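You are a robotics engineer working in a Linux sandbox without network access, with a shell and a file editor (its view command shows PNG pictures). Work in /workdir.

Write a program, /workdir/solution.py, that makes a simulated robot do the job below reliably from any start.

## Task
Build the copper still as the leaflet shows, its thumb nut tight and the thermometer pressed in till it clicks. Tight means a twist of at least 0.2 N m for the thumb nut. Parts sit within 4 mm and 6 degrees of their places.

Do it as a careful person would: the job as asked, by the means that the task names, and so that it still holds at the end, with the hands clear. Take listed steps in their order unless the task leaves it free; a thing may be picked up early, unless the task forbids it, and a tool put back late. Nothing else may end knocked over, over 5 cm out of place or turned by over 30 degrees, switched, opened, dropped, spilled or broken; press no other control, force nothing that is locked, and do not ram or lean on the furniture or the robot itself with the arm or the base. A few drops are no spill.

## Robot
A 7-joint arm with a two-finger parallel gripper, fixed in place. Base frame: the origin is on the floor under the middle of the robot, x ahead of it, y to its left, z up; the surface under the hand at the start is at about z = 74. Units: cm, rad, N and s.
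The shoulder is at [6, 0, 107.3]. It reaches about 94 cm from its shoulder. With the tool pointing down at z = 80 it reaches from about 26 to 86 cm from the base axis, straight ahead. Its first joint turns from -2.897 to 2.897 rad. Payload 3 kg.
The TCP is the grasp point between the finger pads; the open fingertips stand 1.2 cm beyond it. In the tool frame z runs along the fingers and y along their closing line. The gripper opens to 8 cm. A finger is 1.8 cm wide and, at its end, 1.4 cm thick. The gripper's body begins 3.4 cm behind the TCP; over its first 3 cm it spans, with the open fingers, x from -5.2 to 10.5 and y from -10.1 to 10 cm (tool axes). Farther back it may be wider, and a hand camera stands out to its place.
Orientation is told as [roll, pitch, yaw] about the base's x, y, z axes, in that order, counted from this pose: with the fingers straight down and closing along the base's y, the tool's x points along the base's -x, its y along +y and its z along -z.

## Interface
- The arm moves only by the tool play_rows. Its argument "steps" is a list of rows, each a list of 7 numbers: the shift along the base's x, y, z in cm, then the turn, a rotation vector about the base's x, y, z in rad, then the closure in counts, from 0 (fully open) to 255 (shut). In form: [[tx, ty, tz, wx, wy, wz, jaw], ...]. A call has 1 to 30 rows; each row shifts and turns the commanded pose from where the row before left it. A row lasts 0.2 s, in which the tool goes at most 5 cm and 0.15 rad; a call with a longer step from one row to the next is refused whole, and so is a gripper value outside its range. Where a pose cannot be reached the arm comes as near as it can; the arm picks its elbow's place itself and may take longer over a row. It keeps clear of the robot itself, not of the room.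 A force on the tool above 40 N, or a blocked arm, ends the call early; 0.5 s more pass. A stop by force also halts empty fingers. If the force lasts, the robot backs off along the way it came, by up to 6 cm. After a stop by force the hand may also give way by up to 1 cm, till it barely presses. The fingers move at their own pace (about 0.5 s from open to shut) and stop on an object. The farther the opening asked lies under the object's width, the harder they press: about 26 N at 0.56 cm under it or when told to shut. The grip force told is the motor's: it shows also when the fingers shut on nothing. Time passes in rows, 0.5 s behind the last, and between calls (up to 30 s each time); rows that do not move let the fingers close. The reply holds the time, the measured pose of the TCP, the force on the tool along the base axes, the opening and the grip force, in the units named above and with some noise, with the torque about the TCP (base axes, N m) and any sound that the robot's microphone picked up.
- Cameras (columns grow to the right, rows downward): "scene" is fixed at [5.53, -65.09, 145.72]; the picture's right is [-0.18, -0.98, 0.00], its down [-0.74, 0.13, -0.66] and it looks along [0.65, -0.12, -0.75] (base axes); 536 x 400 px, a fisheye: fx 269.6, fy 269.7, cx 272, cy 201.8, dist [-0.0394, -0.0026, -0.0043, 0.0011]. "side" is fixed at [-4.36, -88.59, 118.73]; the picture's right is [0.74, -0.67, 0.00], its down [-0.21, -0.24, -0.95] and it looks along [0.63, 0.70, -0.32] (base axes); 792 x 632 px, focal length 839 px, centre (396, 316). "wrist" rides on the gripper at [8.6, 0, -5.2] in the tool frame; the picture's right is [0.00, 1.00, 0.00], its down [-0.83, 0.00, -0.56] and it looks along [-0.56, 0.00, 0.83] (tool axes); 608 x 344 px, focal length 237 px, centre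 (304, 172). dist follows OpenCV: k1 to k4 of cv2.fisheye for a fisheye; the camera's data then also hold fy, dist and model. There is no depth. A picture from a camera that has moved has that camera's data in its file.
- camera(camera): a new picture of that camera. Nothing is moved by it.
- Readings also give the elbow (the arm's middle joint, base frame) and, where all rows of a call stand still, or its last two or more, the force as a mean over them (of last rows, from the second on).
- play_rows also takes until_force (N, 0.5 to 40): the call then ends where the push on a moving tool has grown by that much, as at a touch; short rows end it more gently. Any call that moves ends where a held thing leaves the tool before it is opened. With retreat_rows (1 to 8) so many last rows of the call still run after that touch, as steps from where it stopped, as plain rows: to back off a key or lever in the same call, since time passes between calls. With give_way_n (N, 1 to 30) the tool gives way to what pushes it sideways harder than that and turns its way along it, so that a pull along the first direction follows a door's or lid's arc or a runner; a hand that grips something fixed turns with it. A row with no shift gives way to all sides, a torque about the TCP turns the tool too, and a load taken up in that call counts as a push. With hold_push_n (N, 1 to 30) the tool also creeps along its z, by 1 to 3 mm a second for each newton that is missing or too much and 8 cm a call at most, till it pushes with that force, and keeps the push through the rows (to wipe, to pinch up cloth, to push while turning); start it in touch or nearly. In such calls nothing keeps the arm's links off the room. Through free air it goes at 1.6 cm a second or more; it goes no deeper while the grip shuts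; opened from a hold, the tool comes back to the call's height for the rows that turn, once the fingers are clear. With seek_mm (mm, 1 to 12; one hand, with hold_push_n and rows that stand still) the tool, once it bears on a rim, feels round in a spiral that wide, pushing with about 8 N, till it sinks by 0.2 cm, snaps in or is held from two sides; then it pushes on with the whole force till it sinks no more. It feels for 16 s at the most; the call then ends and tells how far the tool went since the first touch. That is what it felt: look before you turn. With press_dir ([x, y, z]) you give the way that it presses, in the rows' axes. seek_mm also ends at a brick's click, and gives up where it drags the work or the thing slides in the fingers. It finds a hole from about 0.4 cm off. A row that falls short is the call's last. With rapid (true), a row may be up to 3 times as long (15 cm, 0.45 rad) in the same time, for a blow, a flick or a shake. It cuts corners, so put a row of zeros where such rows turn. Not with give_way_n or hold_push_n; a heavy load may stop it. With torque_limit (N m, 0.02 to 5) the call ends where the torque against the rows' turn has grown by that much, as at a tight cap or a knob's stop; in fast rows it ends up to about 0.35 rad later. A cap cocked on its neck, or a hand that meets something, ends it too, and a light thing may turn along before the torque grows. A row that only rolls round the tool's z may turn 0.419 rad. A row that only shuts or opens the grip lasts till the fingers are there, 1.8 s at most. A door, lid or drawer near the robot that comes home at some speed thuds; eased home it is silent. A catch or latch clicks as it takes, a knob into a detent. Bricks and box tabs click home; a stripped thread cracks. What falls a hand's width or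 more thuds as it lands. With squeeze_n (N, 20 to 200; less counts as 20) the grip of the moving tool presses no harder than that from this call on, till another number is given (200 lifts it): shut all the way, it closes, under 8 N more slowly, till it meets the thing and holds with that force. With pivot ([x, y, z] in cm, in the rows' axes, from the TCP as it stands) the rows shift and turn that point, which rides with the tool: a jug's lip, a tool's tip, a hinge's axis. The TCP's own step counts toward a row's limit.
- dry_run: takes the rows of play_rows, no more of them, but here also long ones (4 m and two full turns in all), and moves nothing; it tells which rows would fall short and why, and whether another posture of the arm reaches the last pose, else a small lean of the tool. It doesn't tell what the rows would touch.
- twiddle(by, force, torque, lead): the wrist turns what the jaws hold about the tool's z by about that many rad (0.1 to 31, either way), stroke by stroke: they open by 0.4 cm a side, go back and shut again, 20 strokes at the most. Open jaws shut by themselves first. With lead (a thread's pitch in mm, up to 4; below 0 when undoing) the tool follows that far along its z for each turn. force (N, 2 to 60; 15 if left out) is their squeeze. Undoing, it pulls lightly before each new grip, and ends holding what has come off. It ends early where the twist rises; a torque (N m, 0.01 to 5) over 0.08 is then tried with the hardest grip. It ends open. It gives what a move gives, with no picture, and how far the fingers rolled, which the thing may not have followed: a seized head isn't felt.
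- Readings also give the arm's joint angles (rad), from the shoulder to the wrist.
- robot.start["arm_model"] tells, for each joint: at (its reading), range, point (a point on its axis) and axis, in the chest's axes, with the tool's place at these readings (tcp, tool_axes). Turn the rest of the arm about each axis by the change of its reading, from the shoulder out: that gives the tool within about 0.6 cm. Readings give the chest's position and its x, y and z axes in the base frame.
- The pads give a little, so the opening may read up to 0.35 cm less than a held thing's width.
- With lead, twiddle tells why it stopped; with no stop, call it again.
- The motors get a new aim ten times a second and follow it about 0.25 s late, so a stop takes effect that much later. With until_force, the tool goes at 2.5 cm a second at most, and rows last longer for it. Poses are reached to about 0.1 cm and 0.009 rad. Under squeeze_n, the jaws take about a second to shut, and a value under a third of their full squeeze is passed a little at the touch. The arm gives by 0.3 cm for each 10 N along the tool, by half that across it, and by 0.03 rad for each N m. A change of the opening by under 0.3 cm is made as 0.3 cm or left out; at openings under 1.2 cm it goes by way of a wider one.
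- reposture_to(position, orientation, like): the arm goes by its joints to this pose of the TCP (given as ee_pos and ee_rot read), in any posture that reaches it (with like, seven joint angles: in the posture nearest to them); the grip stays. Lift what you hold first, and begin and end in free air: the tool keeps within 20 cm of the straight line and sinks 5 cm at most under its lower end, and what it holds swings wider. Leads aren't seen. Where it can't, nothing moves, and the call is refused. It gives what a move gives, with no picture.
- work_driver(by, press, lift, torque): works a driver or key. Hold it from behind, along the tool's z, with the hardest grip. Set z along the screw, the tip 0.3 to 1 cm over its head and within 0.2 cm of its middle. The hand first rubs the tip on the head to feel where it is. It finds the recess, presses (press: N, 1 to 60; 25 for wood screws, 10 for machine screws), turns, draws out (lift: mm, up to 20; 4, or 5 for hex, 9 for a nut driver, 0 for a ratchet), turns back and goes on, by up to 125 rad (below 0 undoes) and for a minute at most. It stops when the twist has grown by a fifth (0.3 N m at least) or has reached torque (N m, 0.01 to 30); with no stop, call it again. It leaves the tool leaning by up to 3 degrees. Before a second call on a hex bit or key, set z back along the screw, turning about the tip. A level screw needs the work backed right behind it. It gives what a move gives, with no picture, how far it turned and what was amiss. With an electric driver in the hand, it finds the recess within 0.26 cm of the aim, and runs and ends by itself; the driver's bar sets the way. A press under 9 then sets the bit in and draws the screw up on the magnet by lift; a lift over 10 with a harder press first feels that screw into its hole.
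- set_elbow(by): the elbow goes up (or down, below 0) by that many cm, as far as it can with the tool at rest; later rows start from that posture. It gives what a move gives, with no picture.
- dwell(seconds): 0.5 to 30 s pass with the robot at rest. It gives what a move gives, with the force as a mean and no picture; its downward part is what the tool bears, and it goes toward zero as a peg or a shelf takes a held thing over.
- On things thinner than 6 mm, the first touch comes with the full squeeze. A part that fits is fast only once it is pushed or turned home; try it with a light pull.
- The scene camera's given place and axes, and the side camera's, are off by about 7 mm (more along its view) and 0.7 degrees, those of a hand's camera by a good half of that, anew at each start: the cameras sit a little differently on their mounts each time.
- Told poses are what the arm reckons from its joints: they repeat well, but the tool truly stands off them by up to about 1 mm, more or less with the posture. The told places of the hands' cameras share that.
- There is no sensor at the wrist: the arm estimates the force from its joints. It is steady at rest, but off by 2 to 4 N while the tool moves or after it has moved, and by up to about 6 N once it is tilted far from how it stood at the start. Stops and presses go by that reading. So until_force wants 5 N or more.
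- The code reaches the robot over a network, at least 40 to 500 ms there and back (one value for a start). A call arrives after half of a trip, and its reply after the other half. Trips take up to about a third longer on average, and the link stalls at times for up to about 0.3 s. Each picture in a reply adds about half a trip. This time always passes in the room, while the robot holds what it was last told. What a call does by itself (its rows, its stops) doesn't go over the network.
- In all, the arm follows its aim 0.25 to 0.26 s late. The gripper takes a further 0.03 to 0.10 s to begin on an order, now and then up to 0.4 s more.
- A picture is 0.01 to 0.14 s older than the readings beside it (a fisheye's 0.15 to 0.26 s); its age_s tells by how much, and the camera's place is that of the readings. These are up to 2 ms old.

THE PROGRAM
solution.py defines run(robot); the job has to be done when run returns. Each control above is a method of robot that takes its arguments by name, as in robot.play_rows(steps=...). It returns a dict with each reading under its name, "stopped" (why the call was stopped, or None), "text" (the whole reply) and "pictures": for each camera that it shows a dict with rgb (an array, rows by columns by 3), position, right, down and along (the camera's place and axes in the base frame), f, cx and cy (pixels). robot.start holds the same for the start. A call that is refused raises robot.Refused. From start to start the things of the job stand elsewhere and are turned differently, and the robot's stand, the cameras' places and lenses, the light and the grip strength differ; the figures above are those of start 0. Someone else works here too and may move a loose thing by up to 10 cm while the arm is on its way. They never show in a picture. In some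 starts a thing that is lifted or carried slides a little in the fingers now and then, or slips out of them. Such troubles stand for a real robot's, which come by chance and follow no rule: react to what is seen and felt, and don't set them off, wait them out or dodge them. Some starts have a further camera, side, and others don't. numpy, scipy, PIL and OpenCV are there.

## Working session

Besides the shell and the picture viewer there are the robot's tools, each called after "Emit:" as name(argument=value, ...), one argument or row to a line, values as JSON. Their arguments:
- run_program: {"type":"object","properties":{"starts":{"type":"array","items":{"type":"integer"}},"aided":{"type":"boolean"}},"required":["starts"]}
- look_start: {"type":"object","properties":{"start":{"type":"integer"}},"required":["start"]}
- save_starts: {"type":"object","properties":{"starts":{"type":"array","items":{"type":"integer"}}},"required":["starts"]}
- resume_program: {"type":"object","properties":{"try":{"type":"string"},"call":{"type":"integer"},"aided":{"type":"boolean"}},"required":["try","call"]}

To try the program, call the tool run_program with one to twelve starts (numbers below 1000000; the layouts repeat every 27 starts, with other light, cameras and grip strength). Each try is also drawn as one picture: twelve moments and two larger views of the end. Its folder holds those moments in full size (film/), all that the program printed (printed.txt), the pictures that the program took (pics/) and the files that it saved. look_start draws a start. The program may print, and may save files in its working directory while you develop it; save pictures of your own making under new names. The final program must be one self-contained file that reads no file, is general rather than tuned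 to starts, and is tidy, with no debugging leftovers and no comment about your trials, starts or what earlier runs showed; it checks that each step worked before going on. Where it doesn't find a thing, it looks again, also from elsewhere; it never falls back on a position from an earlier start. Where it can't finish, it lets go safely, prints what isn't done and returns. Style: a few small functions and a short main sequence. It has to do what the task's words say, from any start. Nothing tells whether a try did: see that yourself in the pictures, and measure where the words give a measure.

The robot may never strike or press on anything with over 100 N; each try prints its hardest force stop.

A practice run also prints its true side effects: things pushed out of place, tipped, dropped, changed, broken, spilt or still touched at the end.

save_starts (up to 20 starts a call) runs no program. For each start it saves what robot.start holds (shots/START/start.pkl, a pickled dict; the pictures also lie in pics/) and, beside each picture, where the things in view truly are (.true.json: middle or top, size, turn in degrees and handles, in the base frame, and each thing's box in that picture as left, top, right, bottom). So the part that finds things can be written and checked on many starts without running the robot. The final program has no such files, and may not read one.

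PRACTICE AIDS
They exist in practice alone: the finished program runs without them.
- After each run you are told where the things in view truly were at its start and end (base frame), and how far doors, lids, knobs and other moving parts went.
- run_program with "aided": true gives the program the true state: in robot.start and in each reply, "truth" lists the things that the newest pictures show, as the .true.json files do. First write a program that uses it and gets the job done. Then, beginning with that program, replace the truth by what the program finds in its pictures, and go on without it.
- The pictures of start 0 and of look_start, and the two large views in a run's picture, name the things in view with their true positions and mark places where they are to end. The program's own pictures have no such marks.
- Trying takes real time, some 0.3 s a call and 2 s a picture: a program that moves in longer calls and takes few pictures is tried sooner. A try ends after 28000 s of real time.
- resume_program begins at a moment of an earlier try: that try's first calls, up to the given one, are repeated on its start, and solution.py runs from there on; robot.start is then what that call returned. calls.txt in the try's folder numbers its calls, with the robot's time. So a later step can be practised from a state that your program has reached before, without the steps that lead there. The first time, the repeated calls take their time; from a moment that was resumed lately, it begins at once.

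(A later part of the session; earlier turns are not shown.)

```bash
cd /workdir && cat src/c_view.py
```

```text
# ------------------------------------------------------------------ pictures

COLOURS = {  # ranges of log(red / green), log(green / blue) and log(brightness), the table counting as white
    "copper": [(.33, 1.5), (.15, .9), (-2.5, 1)], "brass": [(.03, .32), (.45, 1.5), (-1.5, 1)],
    "wood": [(.1, .3), (.18, .45), (-1.6, .5)], "amber": [(.12, .7), (.05, .45), (-2, -.3)],
    "purple": [(0, .3), (-.8, -.15), (-2, 0)], "dark": [(-.1, .08), (-.15, .05), (-3, -.55)],
    "pale": [(-.06, .08), (-.08, .08), (-.8, 1)]}


@dataclass
class Optics:
    """What all pictures share: the table's colour, and how the camera truly sits against its told pose."""
    white: np.ndarray
    mount: np.ndarray


class View:
    """A picture from the wrist camera."""

    def __init__(self, picture, tool, opening, optics):
        self.tool, self.opening, self.optics = tool, opening, optics
        self.image = cv2.GaussianBlur(np.float32(picture["rgb"]), (0, 0), 0.5)
        axes = Rotation.from_matrix(np.column_stack([picture[key] for key in ("right", "down", "along")]))
        self.told = pose(picture["position"], axes.as_matrix())
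        self.focal, self.centre = picture["f"], np.float32([picture["cx"], picture["cy"]]) - 0.5

    @property
    def camera(self):
        return self.told @ pose(self.optics.mount[:3], self.optics.mount[3:])

    def pixels(self, local):
        return self.centre + self.focal * local[..., :2] / np.maximum(local[..., 2:], 0.5)

    def project(self, points):
        return self.pixels(carry(inverse(self.camera), points))

    @staticmethod
    def lookup(layer, pixels):
        x, y = (np.clip(pixels[..., k] + 0.5, 0, layer.shape[1 - k] - 1).astype(np.int32) for k in (0, 1))
        return layer[y, x]

    @cached_property
    def hand(self):
        boxes = fingers(self.opening + 0.3) + np.float32([[-.15, 0, 0], [.15, .15, .2]])
        return Shape(*(Block(*np.sort(box * [1, side, 1], 0)) for box in boxes for side in (1, -1)))

    @cached_property
    def clear(self):
        """1 where neither the fingers nor the picture's border are in the way."""
        mask = np.pad(np.ones(np.array(self.image.shape[:2]) - 4, np.uint8), 2)
        for block in self.hand.solids:
            corners = self.project(carry(self.tool, grid(*block.bounds.T)))
            cv2.fillConvexPoly(mask, cv2.convexHull(np.int32(corners)), 0)
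        return cv2.erode(mask, np.ones((3, 3)))

    @cached_property
    def grain(self):
        """The edges as complex numbers: up to 1 in size, at twice the angle of the edge's normal."""
        level = np.log(self.image + 30)
        slopes = cv2.Sobel(level, -1, 1, 0, scale=1 / 8) + 1j * cv2.Sobel(level, -1, 0, 1, scale=1 / 8)
        tensor = ndimage.gaussian_filter((slopes ** 2).mean(-1), 1.0)
        return np.complex64(tensor / (np.abs(tensor) + 0.015 ** 2))

    def likeness(self, colours):
        """1 at and next to the pixels that have one of these colours; pale counts only near an edge."""
        red, green, blue = level = np.log((self.image + 8) / (self.optics.white + 8)).transpose(2, 0, 1)
        features, found = np.dstack([red - green, green - blue, level.max(0)]), 0
        for colour in colours.split():
            mask = cv2.inRange(features, *np.transpose(COLOURS[colour])) > 0
            if colour == "pale":
                mask &= ndimage.maximum_filter(np.abs(self.grain), 9) > 0.7
            found = found | mask
        return ndimage.maximum_filter(np.uint8(found), 5) * self.clear

    def covers(self, points, margin):
        """Whether points lie in the field of view, widened by a margin (cm)."""
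        local = carry(inverse(self.camera), points)
        return np.all(np.abs(local[..., :2]) < local[..., 2:] * (self.centre - 3) / self.focal + margin, -1)

    def edges(self, name, place, others):
        """Points and tangents, in its own axes, of the part's edges that nothing hides."""
        shape, eye = KIT[name].shape, self.camera[:3, 3]
        if not self.covers(carry(place, shape.middle), 1.7 * shape.radius):
            return np.zeros((2, 0, 3))
        edges = np.array(shape.edges(carry(inverse(place), eye)))
        points, tangents = carry(place, edges[0]), edges[1] @ place[:3, :3].T
        shown = self.covers(points, 0) & (np.abs(np.sum(unit(points - eye) * tangents, 1)) < 0.95)
        for shape, frame in [(self.hand, self.tool), *((KIT[other].shape, frame) for other, frame in others.items())]:
            back = inverse(frame)
            shown[shown] = ~shape.hides(carry(back, points[shown]), carry(back, eye))
        return edges[:, shown]

    def outline(self, edges, place):
        """The points of a part's edges at this place, with their pixels and their normals in the picture."""
        points, ends = carry(place, [edges[0], edges[0] + 0.01 * edges[1]])
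        pixels = self.project(points)
        return points, pixels, unit(self.project(ends) - pixels)[:, ::-1] * [1, -1]

    def match(self, pixels, normals, reach):
        """For each point the offset along its normal to the likeliest edge within reach, and that edge's contrast."""
        offsets = np.arange(-reach - 1, reach + 1.01, 0.25)
        lines = pixels[:, None] + offsets[:, None] * normals[:, None]
        profiles = np.mean([cv2.remap(self.image, np.float32(lines + k * normals[:, None, ::-1] * [1, -1]), None,
                                      cv2.INTER_CUBIC, borderMode=cv2.BORDER_REPLICATE) for k in (-1, 0, 1)], 0)
        steps = np.linalg.norm(profiles[:, 4:] - profiles[:, :-4], axis=-1)
        before, here, after, offsets = steps[:, :-2], steps[:, 1:-1], steps[:, 2:], offsets[3:-3]
        contrast = (here > before) * (here >= after) * here / (profiles[:, 3:-3].mean(-1) + 30)
        best = np.arange(len(pixels)), np.argmax(np.minimum(contrast, 0.6) * np.exp(-1.4 * (offsets / reach) ** 2), 1)
        finer = 0.125 * (before - after)[best] / np.minimum((before - 2 * here + after)[best], -1e-6)
        return offsets[best[1]] + np.clip(finer, -0.25, 0.25), contrast[best]


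# ------------------------------------------------------------------ finding things

LEVEL = np.diag([1, 1, 0, 0, 0, .1])
FREE = np.diag([1, 1, .5, .1, .1, .1])
MOUNT = np.diag([.7, .7, .7, .01, .01, .01])


def fit(name, place, views, others, slack, reaches=(.6, .5, .4, .3, .2, .15), mount_slack=np.zeros((6, 6))):
    """Draws a part's edges onto the pictures' edges, looking for them within each reach (cm) in turn. The columns
    of slack are the shifts and turns that it may make. With mount slack the camera's seat is fitted too."""
    start, optics = np.float64(place), views[0].optics
    middle, spread = carry(place, KIT[name].shape.middle), block_diag(slack, mount_slack)
    state, mount, drawn = np.zeros(12), optics.mount, None
    for reach in reaches:
        if drawn is None or apart(place, drawn, 4) > 0.4:
            drawn, shown = place, [view.edges(name, place, others) for view in views]
        normal, right = np.eye(12), -state
        for view, edges in zip(views, shown):
            points, pixels, normals = view.outline(edges, place)
            if len(points) < 5:
                continue
            local = carry(inverse(view.camera), points)
            width = max(1.5, reach * view.focal / local[:, 2].mean())
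            offsets, contrast = view.match(pixels, normals, width)
            pull = np.c_[normals, -np.sum(normals * local[:, :2], 1) / local[:, 2]] * view.focal / local[:, 2:]
            push = pull @ view.camera[:3, :3].T
            rows = np.c_[push, np.cross(points - middle, push), -pull, -np.cross(local, pull)] @ spread
            weights = np.minimum(contrast / 0.12, 1) ** 2 / (1 + (offsets / (0.35 * width)) ** 2) ** 2
            weights *= 0.08 / np.maximum(0.5, 0.05 * view.focal / local[:, 2]) ** 2
            normal += rows.T @ (rows * weights[:, None])
            right += rows.T @ (weights * offsets)
        state = state + np.linalg.solve(normal, right)
        change = spread @ state
        place, optics.mount = shifted(turned(start, change[3:6], middle), change[:3]), mount + change[6:]
    return place


def support(name, place, views, others):
    """The share of a part's edges that the pictures bear out, and the length of edge (cm) they could show."""
    shape, votes = KIT[name].shape, [np.zeros(0)]
    for view in views:
        points, pixels, normals = view.outline(view.edges(name, place, others), place)
        if len(points):
            width = max(1.0, 0.1 * view.focal / np.linalg.norm(points.mean(0) - view.camera[:3, 3]))
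            offsets, contrast = view.match(pixels, normals, 1.5 * width)
            aligned = (view.lookup(view.grain, pixels) * (normals @ [1, -1j]) ** 2).real
            votes.append((np.abs(offsets) < width) * np.clip(contrast / 0.04, 0, 1) * np.clip(2 * aligned, 0, 1))
    votes = np.concatenate(votes)
    return votes.sum() / (len(votes) + 5), len(votes) * shape.spacing


def edge_scores(shape, frames, views):
    """A quick measure, for many poses at once, of how well the edges agree."""
    total, count = np.zeros(len(frames)), np.zeros(len(frames))
    for view in views:
        local, grain = np.float32(inverse(view.camera) @ frames), view.grain * view.clear
        middles = local[:, :3, :3] @ np.float32(shape.middle) + local[:, :3, 3]
        ahead = np.flatnonzero(view.covers(carry(view.camera, middles), shape.radius))
        ways = np.rint(-4 * unit((middles[ahead, None] @ local[ahead, :3, :3])[:, 0])).astype(int)
        keys = ways @ [81, 9, 1]
        for key, first in zip(*np.unique(keys, return_index=True)):
            group = ahead[keys == key]
            starts, ends = (view.pixels(carry_all(local[group], points)) for points in shape.aspect(tuple(ways[first])))
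            tangents = (ends - starts) @ np.complex64([1, -1j])
            total[group] -= (view.lookup(grain, starts) * tangents / (tangents.conj() + 1e-6)).real.mean(1)
            count[group] += view.lookup(view.clear, starts).mean(1)
    return total / (count + 0.3)


def best_fit(name, frames, views, others, slack=None, tries=4):
    """Fits the most promising of many poses, and gives the best one's support and pose.
    Unless a slack is given, a pose keeps its height and tilt where changing them gains nothing."""
    shape, best, enough = KIT[name].shape, (0.0, None), 0.1
    scores = in_blocks(lambda block: edge_scores(shape, block, views), frames, 9000)
    order = np.argsort(-scores)[:3000]
    frames, scores = frames[order], scores[order]
    marks = carry_all(frames, shape.middle + np.array([[0, 0, 0], [0, 0, 2], [3, 0, 0]])[:3 - KIT[name].round])
    while tries and scores.max(initial=0) > enough:
        index, score = scores.argmax(), scores.max()
        scores[np.abs(marks - marks[index]).max((1, 2)) < max(0.45, 0.12 * shape.radius)] = 0
        if slack is None and overlaps(name, frames[index], others):
            continue
        tries -= 1
        for freedom in [slack] if slack is not None else [LEVEL, FREE]:
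            place = fit(name, frames[index], views, others, freedom)
            strength = support(name, place, views, others)[0] - 0.04 * (freedom is FREE)
            if strength > best[0]:
                best, enough = (strength, place), 0.9 * score if strength > 0.72 else enough
    return best


def nearby(name, place, slack, *ranges):
    """Poses round a place: a grid over the columns of a slack, with a range of multiples for each."""
    middle = carry(place, KIT[name].shape.middle)
    changes = grid(*ranges) @ slack.T
    return poses(middle + changes[:, :3], changes[:, 3:]) @ shifted(place, -middle)


def span(extent, step):
    return np.arange(-round(extent / step), round(extent / step) + 1) * step


def refine(name, place, views, others, extent=0.8):
    """Support and pose of a part that still rests as it did, near its known place."""
    turns = [0] if KIT[name].round and tilt_of(place) < 0.2 else span(extent, 0.2)
    frames = nearby(name, place, LEVEL, span(extent, 0.2), span(extent, 0.2), [0], [0], [0], turns)
    return best_fit(name, frames, views, others, LEVEL, 2)


def in_hand(name, load, view, others):
    """Support and pose, in the tool's axes, of a held part. A slide down between the pads, or a swing, is believed
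    only if it explains the picture clearly better."""
    place, hinge, tcp = view.tool @ load, view.tool[:3, 1], view.tool[:3, 3]
    down = unit(hinge * hinge[2] - UP)
    axes = block_diag(*[np.c_[np.cross(hinge, down), hinge, down]] * 2)
    still = fit(name, place, [view], others, axes * [.02, .02, .02, 0, 0, 0], (.2, .15))
    found = [(support(name, still, [view], others)[0], still)]
    for turns, slack in (([0], [.02, .02, .1, 0, 0, 0]), (span(0.9, 0.04), [.05, .02, .1, 0, .02, 0])):
        changes = grid(np.arange(0, 1.6, 0.1), turns)
        frames = poses(tcp + changes[:, :1] * down, changes[:, 1:] * hinge) @ shifted(place, -tcp)
        found.append(best_fit(name, frames, [view], others, axes * slack))
    strength, place = found[np.argmax([entry[0] for entry in found] - np.array([0, 0.08, 0.2]))]
    return strength, inverse(view.tool) @ place


def overlaps(name, place, others):
    """Whether a part at this place would stand in another thing."""
    shape = KIT[name].shape
    for other, frame in others.items():
        solid, relative = KIT[other].shape, inverse(frame) @ place
        if solid.distance(carry(relative, shape.middle)) < shape.radius:
            if np.mean(solid.distance(carry(relative, shape.cloud[::2])) < -0.25) > 0.12:
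                return True
    return False


@cache
def steady_tilts(name):
    """The tilts about its x at which a part stays on a level surface."""
    cloud, tilts = KIT[name].shape.cloud, np.radians(np.arange(0, 360, 2))
    heights = ((cloud.mean(0) - cloud)[:, 1:] @ [np.sin(tilts), np.cos(tilts)]).max(0)
    steady = heights == ndimage.minimum_filter1d(heights, 7, mode="wrap")
    return [0, *tilts[steady & (tilts > 0.2) & (tilts < (3.15 if KIT[name].round else 6))]]


def resting(name, tilts, turns=None):
    """The ways a part may rest with these tilts about its x, each turned all round, its middle over the origin."""
    shape, frames = KIT[name].shape, []
    for tilt in tilts:
        lying = pose(turn=(tilt, 0, 0))
        lying[:3, 3] = -np.r_[carry(lying, shape.middle)[:2], carry(lying, shape.cloud)[:, 2].min()]
        lever = shape.radius * (abs(np.sin(tilt)) if KIT[name].round else 1)
        yaws = np.linspace(0, 2 * np.pi, turns or int(6.5 * lever) + 1, endpoint=False)
        frames += [pose(turn=yaw * UP) @ lying for yaw in yaws]
    return np.array(frames)


def within(points, place, corners):
    """Whether points lie over a rectangle, given by two corners in the axes of a place."""
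    local = carry(inverse(place), points)[..., :2]
    return np.all((local > corners[0, :2]) & (local < corners[1, :2]), -1)


def ground(points, places):
    """The height of what lies under these points: the table, or the plate of the base or the board."""
    plates = {name: KIT[name].shape.solids[0].bounds for name in ("base", "board") if name in places}
    return TABLE + sum(within(points, places[name], plate) * plate[1, 2] for name, plate in plates.items())


def candidates(name, frames, views, others, centre, reach, cell=0.5):
    """Those of the resting poses, moved to any spot within reach of a centre, that have the part's colours."""
    part = KIT[name]
    probes = np.rint(carry_all(frames, part.shape.probes) / cell)
    margin, steps = int(np.abs(probes[..., :2]).max()), int(reach / cell)
    axis = cell * np.arange(-steps - margin, steps + margin + 1)
    points = grid(centre[0] + axis, centre[1] + axis, [TABLE])
    points[:, 2] = ground(points, others)
    maps, layers = [view.likeness(part.colours) for view in views], {}
    for level in np.unique(probes[..., 2]):
        pixels = [view.project(points + cell * level * UP) for view in views]
        alike = sum(view.lookup(layer, at) for view, layer, at in zip(views, maps, pixels))
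        shown = sum(view.lookup(view.clear, at) for view, at in zip(views, pixels))
        layers[level] = np.float32((alike + 0.05) / (shown + 0.1)).reshape(len(axis), -1)
    spots, found = points.reshape(len(axis), -1, 3)[margin:-margin, margin:-margin], []
    on_table = within(spots, others["base"], TABLE_TOP) if "base" in others else True
    for frame, offsets in zip(frames, probes.astype(int) + [margin, margin, 0]):
        share = on_table * np.mean([layers[z][x:x + len(spots), y:y + len(spots)] for x, y, z in offsets], 0)
        block = np.tile(np.float32(frame), (np.sum(share > 0.68), 1, 1))
        block[:, :3, 3] += spots[share > 0.68]
        found.append(block if len(block) < 1000 else block[np.argsort(edge_scores(part.shape, block, views))[-500:]])
    return np.concatenate(found)
```

```bash
cd /workdir && cat src/d_plan.py src/e_arm.py
```

```text
# ------------------------------------------------------------------ reach and room

SHOULDER = np.array([6.0, 0.0, 107.3])
DOWN = pose(turn=np.diag([-1.0, 1.0, -1.0]))
EYE = np.array([8.6, 0.0, -5.2])
UPPER_ARM, FOREARM, FULL_STRETCH = 32.66, 39.28, 71.1
ROOMY = 4.0
BODY = np.float32([[[-2.3, 0, -5], [2.3, 10.2, -3.4]], [[-3.1, 0, -10.7], [3.1, 10.2, -5]],
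                   [[-5.2, 0, -9], [0, 4, -4.4]], [[6.8, 0, -8.7], [10.8, 1.6, -4.3]],
                   [[0, 0, -10.7], [7, 0.9, -6.5]], [[-8, 0, -15], [4.5, 8, -10.7]]])


def fingers(opening):
    """Boxes round one finger, in the tool's axes. Like BODY they stand for both sides of the hand."""
    return np.float32([[[-0.9, 0, -0.6], [0.9, 1.4, 1.2]], [[-1, 0, -2], [1, 2.1, -0.6]],
                       [[-1.1, 0, -3.4], [1.1, 2.8, -2]]]) + np.float32([0, opening / 2, 0])


def box_distance(boxes, points):
    x, y, z = points[..., 0], np.abs(points[..., 1]), points[..., 2]
    squares = [sum(np.square(value - np.clip(value, low, high)) for value, low, high in zip((x, y, z), *box))
               for box in boxes]
    return np.sqrt(np.min(squares, 0))


def box_points(boxes, spacing=np.inf):
    """Points on the faces of the boxes, or just their corners."""
    points = []
    for low, high in boxes:
        block = grid(*(np.linspace(a, b, int((b - a) / spacing) + 2) for a, b in zip(low, high)))
        points.append(block[np.any(np.isclose(block, low) | np.isclose(block, high), 1)])
    return np.vstack([np.vstack(points) * [1, side, 1] for side in (1, -1)])


def angle_about(axis, a, b):
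    return np.arctan2(np.sum(np.cross(a, b) * axis, -1), np.sum(a * b, -1))


class Posture:
    """How the arm stands, elbow up, for an array of tool poses."""

    def __init__(self, tools):
        ahead = tools[:, :3, 2]
        self.hub = tools[:, :3, 3] - 20.7 * ahead
        self.across = unit(np.cross(UP, self.hub - SHOULDER))
        for _ in range(4):
            out = unit(np.cross(ahead, self.across))
            self.wrist = self.hub - 8.8 * out
            span = self.wrist - SHOULDER
            self.stretch = length = np.linalg.norm(span, axis=1)
            bearing, rise = np.arctan2(span[:, 1], span[:, 0]), np.arcsin(span[:, 2] / length)
            upper, fore = (np.arccos(np.clip((a * a + length ** 2 - b * b) / (2 * a * length), -1, 1))
                           for a, b in ((UPPER_ARM, FOREARM), (FOREARM, UPPER_ARM)))
            lift, dip = rise + upper, rise - fore - 0.212
            forward = np.cos(dip)[:, None] * heading(bearing) + np.sin(dip)[:, None] * UP
            side, hinge = heading(bearing + np.pi / 2), np.cross(forward, ahead)
            self.across = unit(hinge * np.sign(np.sum(hinge * side, 1))[:, None] + 0.15 * side)
        self.elbow = SHOULDER + UPPER_ARM * (np.cos(lift)[:, None] * heading(bearing) + np.sin(lift)[:, None] * UP)
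        roll = angle_about(ahead, out, -tools[:, :3, 0])
        self.joints = np.stack([bearing, 1.315 - lift, 0 * lift, lift + 0.255 - dip,
                                angle_about(forward, side, self.across), angle_about(self.across, forward, ahead),
                                wrapped(roll + 0.785) - 0.785], 1)
        self.reachable = ((length < FULL_STRETCH) & (length > 24) & (self.joints[:, 5] > -0.45)
                          & (np.abs(self.joints[:, 6] + 0.785) < 2.6))

    def balls(self):
        """The middles of balls, 7 cm in radius, that enclose the arm behind the hand."""
        forearm = [self.wrist + share * (self.elbow - self.wrist) for share in (0.2, 0.4, 0.6)]
        return np.stack([self.hub, self.wrist - 4.5 * self.across, self.wrist + 4.5 * self.across, *forearm], 1)


def inside_room(points, places):
    """The height of points over the table, or their distance from a wall where that is less."""
    local = carry(inverse(places["base"]), points) if "base" in places else 0 * points
    walls = np.minimum(local[..., 0] - TABLE_TOP[0, 0], TABLE_TOP[1, 1] - local[..., 1])
    return np.minimum(points[..., 2] - TABLE, walls)


def gaps(tools, opening, places):
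    """Free room by tool pose and by thing (table and wall last), for the fingers and for the rest of the arm."""
    result = np.full((len(tools), len(places) + 1, 2), ROOMY)
    turns, origins, balls = np.float32(tools[:, :3, :3]), np.float32(tools[:, None, :3, 3]), Posture(tools).balls()
    for mover, boxes in enumerate((fingers(opening), BODY)):
        result[:, -1, mover] = inside_room(carry_all(tools, box_points(boxes)), places).min(1, initial=ROOMY)
        for k, (name, place) in enumerate(places.items()):
            shape = KIT[name].shape
            middles = ((np.float32(carry(place, shape.middle)) - origins) @ turns)[:, 0]
            near = (box_distance(boxes, middles) < shape.radius + ROOMY) & (result[:, :, mover].min(1) > 0)
            if near.any():
                cloud = np.float32(carry(place, shape.cloud))
                cloud = cloud[cKDTree(origins[near, 0]).query(cloud)[0] < (10, 22)[mover]]
                result[near, k, mover] = box_distance(boxes, (cloud - origins[near]) @ turns[near]).min(1, initial=ROOMY)
    arm = [KIT[name].shape.distance(carry(inverse(place), balls)) for name, place in places.items()]
    result[..., 1] = np.minimum(result[..., 1], np.stack([*arm, inside_room(balls, places)], 1).min(2) - 7)
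    return result


def burden(tools, opening, places, cost=0.0, limit=np.inf):
    """Adds to a cost what it takes to work at each tool pose, coming from behind and leaving upward.
    It is infinite where that cannot be done, or not under the limit."""
    posture, lean = Posture(tools), np.pi - tilt_of(tools)
    cost = cost + 4 * lean ** 2 + 0.1 * posture.joints[:, 6] ** 2 + posture.joints[:, 4] ** 2
    cost = np.where(posture.reachable, cost + np.exp(posture.stretch - FULL_STRETCH), np.inf)
    for up, back, things in [(0, 0, {})] + [(*step, places) for step in ((0, 0), (0, 4), (4, 0), (0, 8), (9, 0))]:
        alive = cost < limit
        if alive.any():
            room = gaps(pose(up * UP) @ tools[alive] @ pose(-back * UP), opening, things)
            crowding = 2 * np.exp(-room[..., 0] / 0.4) + 4 * np.exp(-room[..., 1] / 0.8) - 0.027
            cost[alive] += np.where((room < [0.03, 0.3]).any((1, 2)), np.inf, bool(things) * crowding.sum(1))
    return np.where(cost < limit, cost, np.inf)


def without(places, *names):
    return {name: place for name, place in places.items() if name not in names}


# ------------------------------------------------------------------ ways through the air

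def polar(tool):
    """A tool pose as bearing, radius and height about the shoulder, spin against the bearing, and lean."""
    x, y = tool[:2, 3] - SHOULDER[:2]
    level = (tool @ DOWN)[:3, :3]
    bearing, yaw = np.arctan2(y, x), 2 * np.arctan2(*Rotation.from_matrix(level).as_quat()[2:])
    lean = rotvec(rot(-yaw * UP) @ level)
    return np.array([bearing, np.hypot(x, y), tool[2, 3], wrapped(yaw - bearing - 0.785) + 0.785, *lean[:2]])


def from_polar(rows):
    bearing, radius, height, spin, roll, pitch = np.transpose(rows)[..., None]
    positions = SHOULDER * [1, 1, 0] + radius * heading(bearing[:, 0]) + height * UP
    return poses(positions, (bearing + spin) * UP) @ poses(0, np.c_[roll, pitch, 0 * roll]) @ DOWN


def rough_room(tools, points, places):
    """For each tool pose, to about a cm, how far the arm and the points that ride with it are from all things."""
    cloud = np.vstack([carry(place, KIT[name].shape.cloud) for name, place in places.items()])
    low, high = np.float32([cloud.min(0) - 11, cloud.max(0) + 11])
    empty = np.ones(np.int32(high - low) + 2, bool)
    empty[tuple(np.int32(cloud - low + 0.5).T)] = False
    field, corners = np.float32(ndimage.distance_transform_edt(empty)), points[ConvexHull(points).vertices]

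    def room(spots, outermost):
        cells = np.int32(np.clip(spots, low, high) - (low - 0.5))
        return np.minimum(field[cells[..., 0], cells[..., 1], cells[..., 2]].min(1),
                          inside_room(outermost, places).min(1) + 0.8)

    balls = Posture(tools).balls()
    hand = in_blocks(lambda block: room(carry_all(block, points), carry_all(block, corners)), tools, 300)
    return np.minimum(hand, room(balls, balls) - 6.5)


def route(start, goal, opening, places, load=None):
    """The best chain of tool poses from start to goal, or None. A load (points in the tool's axes) is carried low and
    round things; an empty hand goes high. Straight above both ends the way is taken to be free."""
    a, b = polar(start), polar(goal)
    change = np.abs(b - a)
    count = int(max(np.hypot(change[0] * max(a[1], b[1]), change[1]) / 3,
                    np.hypot(change[0] + change[3], np.linalg.norm(change[4:])) / 0.16)) + 2
    cells = grid(np.arange(count), np.arange(-6, 5), np.arange(int((TABLE - a[2]) / 2.5), max(int((128 - a[2]) / 2.5), 1)))
    rows = a + cells[:, :1] / (count - 1) * (b - a)
    rows[:, 1], rows[:, 2] = rows[:, 1] + 3 * cells[:, 1], a[2] + 2.5 * cells[:, 2]
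    tools = from_polar(rows)
    hand = np.vstack([box_points(fingers(opening), 1.8), box_points(BODY), thinned(box_points(BODY, 2), 2)])
    room = rough_room(tools, hand if load is None else np.vstack([hand, load]), places)
    ends = [(cells[:, 0] == k) & (cells[:, 1] == 0) & (rows[:, 2] > z - 0.01) & (rows[:, 2] < z + 10.1)
            for k, z in ((0, a[2]), (count - 1, b[2]))]
    if load is None:
        pace = 1 + 12 * np.exp((TABLE - rows[:, 2]) / 8)
    else:
        pace = 1 + 0.25 * np.abs(carry_all(tools, thinned(load, 2.5))[..., 2].min(1) - TABLE - 2)
    pace += 3 * np.exp(2 - room.clip(1)) + 50 * ~Posture(tools).reachable
    pairs = cKDTree(cells).query_pairs(1.8, output_type="ndarray")
    pairs = pairs[((room > 1.7) | ends[0] | ends[1])[pairs].all(1)]
    corners = carry_all(tools, [[0, 0, 3], EYE, [0, 10, -5], [0, -10, -5]])
    length = np.linalg.norm(corners[pairs[:, 0]] - corners[pairs[:, 1]], axis=-1).max(1) + 0.1
    squeeze = np.maximum(length + 1.5 - room[pairs].sum(1), 0) * ~(ends[0][pairs].all(1) | ends[1][pairs].all(1))
    graph = coo_matrix((length * pace[pairs].mean(1) + 20 * squeeze ** 2, pairs.T), (len(cells),) * 2)
    before = csgraph.dijkstra(graph, False, ends[1].argmax(), True)[1]
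    chain = [ends[0].argmax()]
    while before[chain[-1]] >= 0:
        chain.append(before[chain[-1]])
    return [*tools[chain[1:]], goal] if len(chain) > 1 else None


def viewpoints(point, distance, count, places):
    """Tool poses from which the camera sees a point, from sides far apart."""
    leans, spins = span(0.6, 0.3), np.arange(0, 6.2, np.pi / 4)
    angles = grid(leans, leans, spins)
    tools = poses(point, angles * [1, 1, 0]) @ poses(0, angles * UP) @ DOWN @ pose(-distance * UP)
    eyes, cost, chosen = carry_all(tools, [EYE])[:, 0], burden(tools, 8, places), []
    for name, place in places.items():
        shape, back = KIT[name].shape, inverse(place)
        if shape.distance(carry(back, point)) > 0.3:
            cost += 8 * shape.hides(carry(back, eyes), carry(back, point))
    while len(chosen) < count and np.isfinite(cost).any():
        chosen.append(cost.argmin())
        cost += 8 * np.exp(-np.sum((unit(eyes - point) - unit(eyes[chosen[-1]] - point)) ** 2, 1) / 0.25)
    return sorted(tools[chosen], key=lambda tool: polar(tool)[3])


# ------------------------------------------------------------------ choice of grasps

@dataclass
class Grasp:
    """A tool pose in a part's axes, with the part's width there."""
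    cost: float
    tool: np.ndarray
    width: float

    @property
    def opening(self):
        return min(8.0, self.width + 1.2)

    def fits(self, shape):
        """Whether the open hand gets there past the part itself, and both pads then bear on it."""
        cloud = carry(inverse(self.tool), shape.cloud)
        pads = carry(self.tool, grid([-0.6, 0, 0.6], np.array([-1, 1]) * (self.width / 2 - 0.2), [-0.3, 0.3, 0.85]))
        return (shape.distance(pads).reshape(3, 2, 3).min((0, 2)).max() < 0.03 and box_distance(BODY, cloud).min() > 0.5
                and all(box_distance(fingers(self.opening), cloud + back * UP).min() > 0.15 for back in (0, 1.5, 3)))


@cache
def grasps(name):
    """The ways to hold a part, the cheapest first."""
    part, found = KIT[name], []
    for x, y, z, width, turn, cost in part.grips:
        pitches = np.radians(span(176 if part.round else 56, 8))
        flips = [0] if part.round and not y else [0, np.pi]
        manners = [(0, shallow) for shallow in (0, 0.5, 1)]
        if name == "neck" and abs(x) < 3:
            manners = [(roll, 0) for roll in np.radians(span(40, 8))] + [(1.64, 0.6), (-1.64, 0.6)]
        for pitch, flip, (roll, shallow) in product(pitches, flips, manners):
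            higher, lean = 0.9 * abs(np.sin(pitch)) + 1.2 * (np.cos(pitch) - 1), np.hypot(pitch, roll)
            tool = pose((x, y, z), (turn + flip) * UP) @ pose(turn=(roll, 0, 0)) @ pose(higher * UP, (0, pitch, 0))
            found.append(Grasp(cost + 3 * lean ** 2 + lean + 2 * shallow, tool @ pose(shallow * UP) @ DOWN, width))
    return sorted((grasp for grasp in found if grasp.fits(part.shape)), key=lambda grasp: grasp.cost)


def spun(name, place):
    """The poses that are all the same to a part. Of a round part's, one has its y level."""
    level = np.arctan2(place[2, 1], place[2, 0]) * (tilt_of(place) > 0.1)
    spins = level + np.radians(np.arange(0, 360, 15)) if KIT[name].round else np.zeros(1)
    return place @ poses(0, spins[:, None] * UP)


@dataclass
class Goal:
    """Poses at any of which a part may be put, with a cost for each, and how deep it goes in there."""
    frames: np.ndarray
    costs: np.ndarray
    depth: float = 0.0


def plan(name, goal, places):
    """The cheapest way to take a part to a goal: its cost, the grasp and the part's pose to apply it to."""
    best, starts, others = (np.inf, None, None), spun(name, places[name]), without(places, name)
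    for grasp in grasps(name):
        if grasp.cost + goal.costs.min() >= best[0]:
            break
        there = burden(starts @ grasp.tool, grasp.opening, others, grasp.cost, best[0] - goal.costs.min())
        if np.isfinite(there).any():
            both = burden(goal.frames @ grasp.tool, grasp.opening, others, there.min() + goal.costs, best[0])
            if both.min() < best[0]:
                best = (both.min(), grasp, starts[there.argmin()])
    return best


def seat_of(name, places):
    """Where a part belongs. Round parts take the base's turn; the neck spans the head and the coil."""
    part, yaw = KIT[name], yaw_of(places["base"])
    if name == "neck" and "coil" in places and "head" in places:
        head, coil = places["head"][:3, 3], places["coil"][:3, 3]
        return pose([*(head + coil)[:2] / 2, head[2] + part.seat[2]], np.arctan2(*(coil - head)[1::-1]) * UP)
    return pose(carry(places[part.on], part.seat), yaw * UP)


def dead_centre(name, base):
    """A part's pose if it, and every part under it, sat in the very middle of its play."""
    return dead_centre(KIT[name].on, base) @ pose(KIT[name].seat) if KIT[name].on else base


def seating(name, places):
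    """The goal for a part on its seat. Its play is used to keep small offsets from adding up."""
    seat = seat_of(name, places)
    drift = (seat - dead_centre(name, places["base"]))[:3, 3] * [1, 1, 0]
    frames = spun(name, shifted(seat, -unit(drift) * min(np.linalg.norm(drift), KIT[name].play)))
    return Goal(frames, np.zeros(len(frames)), KIT[name].depth)


def free_spots(name, places, area):
    """A few spots within an area of the table that are far from all things, handy, and near the part."""
    spots = grid(*(np.arange(low, high, 2.0) for low, high in zip(area.min_bound, area.max_bound)))
    spots = spots[area.find_simplex(spots) >= 0]
    clouds = [carry(place, KIT[other].shape.cloud)[:, :2] for other, place in without(places, name).items()]
    room = cKDTree(np.vstack(clouds)).query(spots)[0] - KIT[name].shape.radius
    cost = (6 * np.exp(-room / 4) + ((np.linalg.norm(spots - SHOULDER[:2], axis=1) - 48) / 12) ** 2
            + 0.03 * np.linalg.norm(spots - places[name][:2, 3], axis=1))
    for _ in range(3):
        best = cost.argmin()
        yield np.array([*spots[best], TABLE]), cost[best] + 100 * (room[best] < 0.5)
        cost[np.linalg.norm(spots - spots[best], axis=1) < 8] = np.inf


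def parking(name, places, area):
    """Ways to set a part down for a better grasp: as upright as can be, and else with its top away from the robot."""
    part, frames, costs = KIT[name], [], []
    ways = resting(name, np.radians(SET_DOWN.get(name, [0, 12, 24, 36, 60, 90, 105])), 12)
    if part.round:
        ways = np.concatenate([ways @ pose(turn=turn * UP) for turn in (np.pi / 2, -np.pi / 2)])
    askew = np.abs(wrapped(yaw_of(ways) - yaw_of(places["base"]))) * (tilt_of(ways) < 0.1) * (not part.round)
    for spot, cost in free_spots(name, places, area):
        frames.append(pose(spot) @ ways)
        costs.append(cost + askew + tilt_of(ways) * (15 - 3 * ways[:, :2, 2] @ unit(spot - SHOULDER)[:2]))
    if name == "jacket" and "board" in places:
        frames.append(spun(name, places["board"] @ pose(ON_BOARD[name])))
        costs.append(np.zeros(len(frames[-1])))
    return Goal(np.concatenate(frames), np.concatenate(costs), part.depth * (name == "jacket"))


def way_on(name, places, area):
    """The next goal for a part: its seat, else a spot where it can be taken anew; None if it is hemmed in."""
    seat = seating(name, places)
    if plan(name, seat, places)[1]:
        return seat
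    spot = parking(name, places, area)
    if plan(name, seat, {**places, name: seat.frames[0]})[1] and plan(name, spot, places)[1]:
        return spot
    return None


def handy(name, places):
    """Whether a part can be taken without much ado."""
    starts, others = spun(name, places[name]), without(places, name)
    return any(burden(starts @ grasp.tool, grasp.opening, others, grasp.cost, 13).min() < 13 for grasp in grasps(name))


def next_move(name, places, area):
    """Which part to move where, so as to get on with this one: one that it would wall off, the part
    itself, or a neighbour that is in its way."""
    later = [other for other in STEPS[STEPS.index(name) + 1:] if other in places]
    built = without(places, name, *later)
    for other in later:
        now = {**built, other: places[other]}
        if not handy(other, {**now, name: seat_of(name, places)}) and handy(other, now):
            if plan(other, parking(other, places, area), places)[1]:
                return other, parking(other, places, area)
    goal = way_on(name, places, area)
    if goal:
        return name, goal
    ends = np.array([places[name][:3, 3], seat_of(name, places)[:3, 3]])
    for other in sorted(later, key=lambda other: np.linalg.norm(places[other][:3, 3] - ends, axis=1).min()):
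        if way_on(name, without(places, other), area) and plan(other, parking(other, places, area), places)[1]:
            return other, parking(other, places, area)
    return None, None


# ------------------------------------------------------------------ the arm

class Trouble(Exception):
    """A step went wrong; it may be tried again after a new look."""


class Arm:
    def __init__(self, robot):
        self.robot, self.jaw, self.heard = robot, 0, ""
        self.note(robot.start)

    def note(self, reply):
        self.reply, self.width = reply, reply["gripper_width"]
        self.tool = pose(reply["ee_pos"], Rotation.from_euler("xyz", reply["ee_rot"]).as_matrix()) @ DOWN
        self.heard += str(reply.get("heard") or "")
        return reply

    @property
    def holding(self):
        return self.jaw == 255 and self.width > 0.3

    def play(self, steps, **options):
        """Plays shifts and turns; False if something stopped them."""
        for first in range(0, len(steps), 30):
            rows = [[*map(float, step), self.jaw] for step in steps[first:first + 30]]
            if self.note(self.robot.play_rows(steps=rows, **options))["stopped"]:
                return False
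        return True

    def follow(self, path, stride=3.5, swing=0.14, **options):
        """Goes through the tool poses in rows of at most a stride (cm) and a swing (rad)."""
        steps = []
        for a, b in zip([self.tool, *path], path):
            step = np.r_[b[:3, 3] - a[:3, 3], rotvec(b[:3, :3] @ a[:3, :3].T)]
            count = int(max(np.linalg.norm(step[:3]) / stride, np.linalg.norm(step[3:]) / swing)) + 1
            steps += [step / count] * count
        return self.play(steps, **options)

    def move(self, goal, stride=3.5, **options):
        return self.follow([goal], stride, **options)

    def rise(self, height):
        return self.move(shifted(self.tool, height * UP), 1.5)

    def settle(self, goal):
        """Goes to a pose near by and takes out what is left of the error."""
        for _ in range(3):
            if apart(goal, self.tool) > 0.05:
                self.move(goal, 1.0, swing=0.05)

    def open(self, opening):
        self.jaw = int(np.clip(round(255 * (1 - opening / 8)), 0, 255))
        self.play([np.zeros(6)])

    def repose(self, goal):
        """Rises clear of everything and goes by the joints to a pose up there, into the posture with the elbow up."""
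        over = polar(self.tool)
        over[1:3] = np.clip(over[1], 35, 66), goal[2, 3]
        self.follow([shifted(self.tool, max(92 - self.tool[2, 3], 0) * UP), from_polar([over])[0]], 4.5)
        turn = Rotation.from_matrix((goal @ DOWN)[:3, :3]).as_euler("xyz")
        try:
            self.note(self.robot.reposture_to(position=goal[:3, 3].tolist(), orientation=turn.tolist(),
                                              like=Posture(goal[None]).joints[0].tolist()))
        except self.robot.Refused as refusal:
            raise Trouble(refusal) from None
```

```bash
cd /workdir && cat src/f_bench.py
```

```text
# ------------------------------------------------------------------ keeping track of things

@dataclass
class Load:
    """A held part: its pose in the tool's axes, and what corrects the camera's reading of that pose."""
    name: str
    pose: np.ndarray
    width: float
    correction: np.ndarray


class Bench:
    """The arm with its camera, and what is known of where things are."""

    def __init__(self, robot):
        self.arm, self.optics, self.area, self.load = Arm(robot), None, None, None
        self.places, self.lost, self.secured = {}, {}, set()

    def look(self):
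        self.arm.play([np.zeros(6)])
        picture = self.arm.robot.camera(camera="wrist")["pictures"]["wrist"]
        self.optics = self.optics or Optics(np.percentile(picture["rgb"], 70, (0, 1)), np.zeros(6))
        return View(picture, self.arm.tool, self.arm.width, self.optics)

    @property
    def obstacles(self):
        """The things at their places, and the lost ones where they were last."""
        return {name: place for name, place in {**self.lost, **self.places}.items() if place is not None}

    def look_from(self, tools, places=None):
        views = []
        for tool in tools:
            self.travel(tool, places or self.obstacles, exact=False)
            views.append(self.look())
        return views

    def look_round(self, spot):
        """Pictures of the table round a spot, which are checked for things that have left their places."""
        views = self.look_from(viewpoints(np.array([*spot[:2], TABLE + 3]), 24, 3, self.obstacles))
        self.review(views)
        return views

    def straighten(self):
        bearing, radius = polar(self.arm.tool)[:2]
        self.arm.repose(from_polar([[bearing, np.clip(radius, 40, 60), 116, 0, 0, 0]])[0])

    def travel(self, goal, places=None, exact=True):
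        arm, load = self.arm, self.load
        if apart(goal, arm.tool) > 1.5:
            if not load and abs(arm.reply["joint angles"][2]) > 0.7:
                self.straighten()
            points = carry(load.pose, thinned(KIT[load.name].shape.cloud, 1)) if load else None
            path = route(arm.tool, goal, arm.width, places or self.places, points)
            if path is None:
                raise Trouble("there is no free way")
            if not arm.follow(path, 3.2 if load else 4.6):
                raise Trouble(arm.reply["stopped"])
        if exact:
            arm.settle(goal)
            if apart(goal, arm.tool) > 0.4:
                raise Trouble("the arm does not get there")

    def lose(self, name, near=None):
        place = self.places.pop(name, None)
        self.lost[name] = place if near is None else near
        self.secured.discard(name)

    def record(self, name, place):
        """Notes a part's pose; on its seat a part is level and at the height of the seat."""
        self.places[name] = place
        self.lost.pop(name, None)
        if seated(name, self.places):
            seat, middle = seat_of(name, self.places), KIT[name].shape.middle
            level = pose(turn=yaw_of(seat if KIT[name].round else place) * UP)
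            self.places[name] = shifted(level, [*(carry(place, middle) - carry(level, middle))[:2], seat[2, 3]])

    def review(self, views):
        """Notes, as to be looked for, the things that these pictures do not show at their places."""
        for name, place in without(self.places, "leaflet").items():
            shape, others = KIT[name].shape, without(self.places, name)
            near = [view for view in views if np.linalg.norm(carry(place, shape.middle) - view.camera[:3, 3]) < 42]
            strength, length = support(name, place, near, others)
            if length > 4 * shape.radius + 4 and strength < 0.3:
                if support(name, fit(name, place, near, others, FREE / 3), near, others)[0] < 0.4:
                    self.lost[name] = place


def seated(name, places):
    part = KIT[name]
    if name not in places or part.on not in places:
        return False
    error = inverse(seat_of(name, places)) @ places[name]
    x, y, z = carry(error, part.shape.middle) - part.shape.middle
    turn = tilt_of(error) if part.round else np.linalg.norm(rotvec(error[:3, :3]))
    height, lean = SEAT_PLAY.get(name, (0.35, 0.09))
    return np.hypot(x, y) < 0.5 and -0.5 < z < height and turn < lean


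def find_base(bench):
    """Looks round from above until the still's base shows."""
    bearing = polar(bench.arm.tool)[0]
    for radius, turn in product((40, 55), (0, -0.6, -1.2, 0.6, 1.2)):
        bench.arm.repose(from_polar([[np.clip(bearing + turn, -2.7, 2.7), radius, 112, 0, 0, 0.15]])[0])
        view = bench.look()
        frames = candidates("base", resting("base", [0]), [view], {}, view.tool[:3, 3], 55, 1.0)
        strength, place = best_fit("base", frames, [view], {}, np.diag([1, 1, .5, 0, 0, .05]))
        if strength > 0.7:
            return pose([*place[:2, 3], TABLE], yaw_of(place) * UP)
    raise Trouble("the base of the still was not found")


def survey(bench, aside=0.0):
    """Pictures of the whole table."""
    middle = wrapped(yaw_of(bench.places["base"]) + np.pi / 2) + aside
    rows = [(middle + turn, 34, 111, 0, 0, 0.2) for turn in (-0.66, 0, 0.66)]
    return bench.look_from(from_polar(rows + [(middle + turn, 58, 111, 0, 0, 0.1) for turn in (0.55, 0, -0.55)]))


def calibrate(bench, views):
    """Fits the base's pose and the camera's true seat together, to pictures of the base from all sides."""
    base = bench.places["base"]
    bearing, radius = polar(base @ DOWN)[:2]
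    rows = [(bearing, radius, 93, spin, 0, 0) for spin in (-1.5, -0.1, 1.3, 2.8)]
    rows += [(bearing, radius - 10, 93, 0, 0, -0.3), (bearing, radius + 8, 95, 0, 0, 0.45)]
    views = views + bench.look_from(from_polar(rows))
    bench.places["base"] = fit("base", base, views, {}, LEVEL, np.geomspace(2.5, 0.15, 24), MOUNT)
    if support("base", bench.places["base"], views, {})[0] < 0.6:
        raise Trouble("the pictures of the base do not agree")


def search(name, views, places, centre, reach, tilts):
    """Support and pose of the best match for a thing: in its holder, on its seat, or on the table round a centre.
    Of matches that are about as good, the more likely is taken."""
    if not views:
        return 0.0, None
    if name in ON_BOARD and "board" in places:
        strength, place = refine(name, places["board"] @ pose(ON_BOARD[name]), views, places, 1.0)
        if strength > 0.62:
            return strength, place
    ways = resting(name, tilts if name != "leaflet" else [LEAFLET_SLOPE])
    if name == "leaflet":
        ways = ways[np.abs(wrapped(yaw_of(ways) - yaw_of(places["base"]))) < 0.5]
    frames = candidates(name, ways, views, places, centre, reach, 0.5 if KIT[name].round else 1.0)
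    groups = [(0.06, frames[tilt_of(frames) < 0.1]), (0, frames[tilt_of(frames) >= 0.1])]
    if KIT[name].on in places:
        groups.append((0.06, round_seat(name, seat_of(name, places))))
    slack = None if KIT[name].on else LEVEL
    found = [(favour, *best_fit(name, group, views, places, slack)) for favour, group in groups if len(group)]
    best = max(found, key=lambda entry: entry[1] + entry[0] * (entry[1] > 0.55), default=(0, 0, None))[1:]
    if best[0] and not KIT[name].round:
        flipped = turned(best[1], np.pi * UP, carry(best[1], KIT[name].shape.middle))
        best = max(best, *(refine(name, way, views, places, 1.6) for way in (best[1], flipped)), key=itemgetter(0))
    return best


def round_seat(name, seat):
    """Poses in which a part may stand on its seat, home or not."""
    heights, leans = np.arange(0, KIT[name].depth + 0.5, 0.3) / 0.5, span(3, 1.5)
    return nearby(name, seat, FREE, span(0.3, 0.3), span(0.3, 0.3), heights, leans, leans, [0])


def take_stock(bench):
    bench.places["base"] = find_base(bench)
    views = survey(bench)
    calibrate(bench, views)
    centre = carry(bench.places["base"], [0, 5, 0])
    for name in sorted(without(KIT, "base"), key=lambda name: -len(KIT[name].shape.cloud)):
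        strength, place = search(name, views, bench.places, centre, 62, [0])
        bench.lost[name] = None
        if strength > 0.5:
            bench.record(name, place)
    bench.area = Delaunay([place[:2, 3] for place in bench.places.values()])


def close_views(bench, name, place, count):
    """Pictures from near by of where a thing seems to be."""
    shape = KIT[name].shape
    point = carry(place, shape.middle)
    point[2] += 0.6 * (carry(place, shape.cloud)[:, 2].max() - point[2])
    places = {**bench.obstacles, name: place}
    return bench.look_from(viewpoints(point, 9 + shape.radius, count, places), places)


def about(name, place, views, others):
    """Support and pose of a thing that is at about this place, or on its seat."""
    frames = [nearby(name, place, FREE, *[span(0.6, 0.3)] * 3, *[span(1.5, 1.5)] * 3)]
    if KIT[name].on in others:
        frames.append(round_seat(name, seat_of(name, others)))
    return best_fit(name, np.concatenate(frames), views, others)


def sightings(bench, name):
    """Likely poses of a lost thing: where it was last, then from a look round there and from looks over the table."""
    last, tilts = bench.lost[name], steady_tilts(name) if KIT[name].on else [0]
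    if name in bench.places:
        yield last
        if name != "base":
            bench.lose(name)
    for aside in ([None] if last is not None else []) + [0.15, -0.2]:
        if aside is None:
            centre, reach, views = last[:3, 3], 24, bench.look_round(last[:3, 3])
        else:
            centre, reach, views = carry(bench.places["base"], [0, 5, 0]), 62, survey(bench, aside)
        strength, place = search(name, views, without(bench.places, name), centre, reach, tilts)
        if strength > 0.35:
            yield place
        if aside and KIT[name].on:
            tilts = np.radians(np.arange(0, 181 if KIT[name].round else 360, 15))


def locate(bench, name):
    """Finds a lost thing, and makes sure of it from near by."""
    for rough in sightings(bench, name):
        views, others = close_views(bench, name, rough, 3), without(bench.places, name)
        centre, tilts = carry(rough, KIT[name].shape.middle), steady_tilts(name) if KIT[name].on else [0]
        found = [search(name, views, others, centre, 4, tilts), about(name, rough, views, others)]
        strength, place = found[int(found[1][0] > found[0][0] + 0.06)]
        if strength > (0.57 if KIT[name].on else 0.45):
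            return bench.record(name, place)
    raise Trouble(f"the {name} was not found")
```

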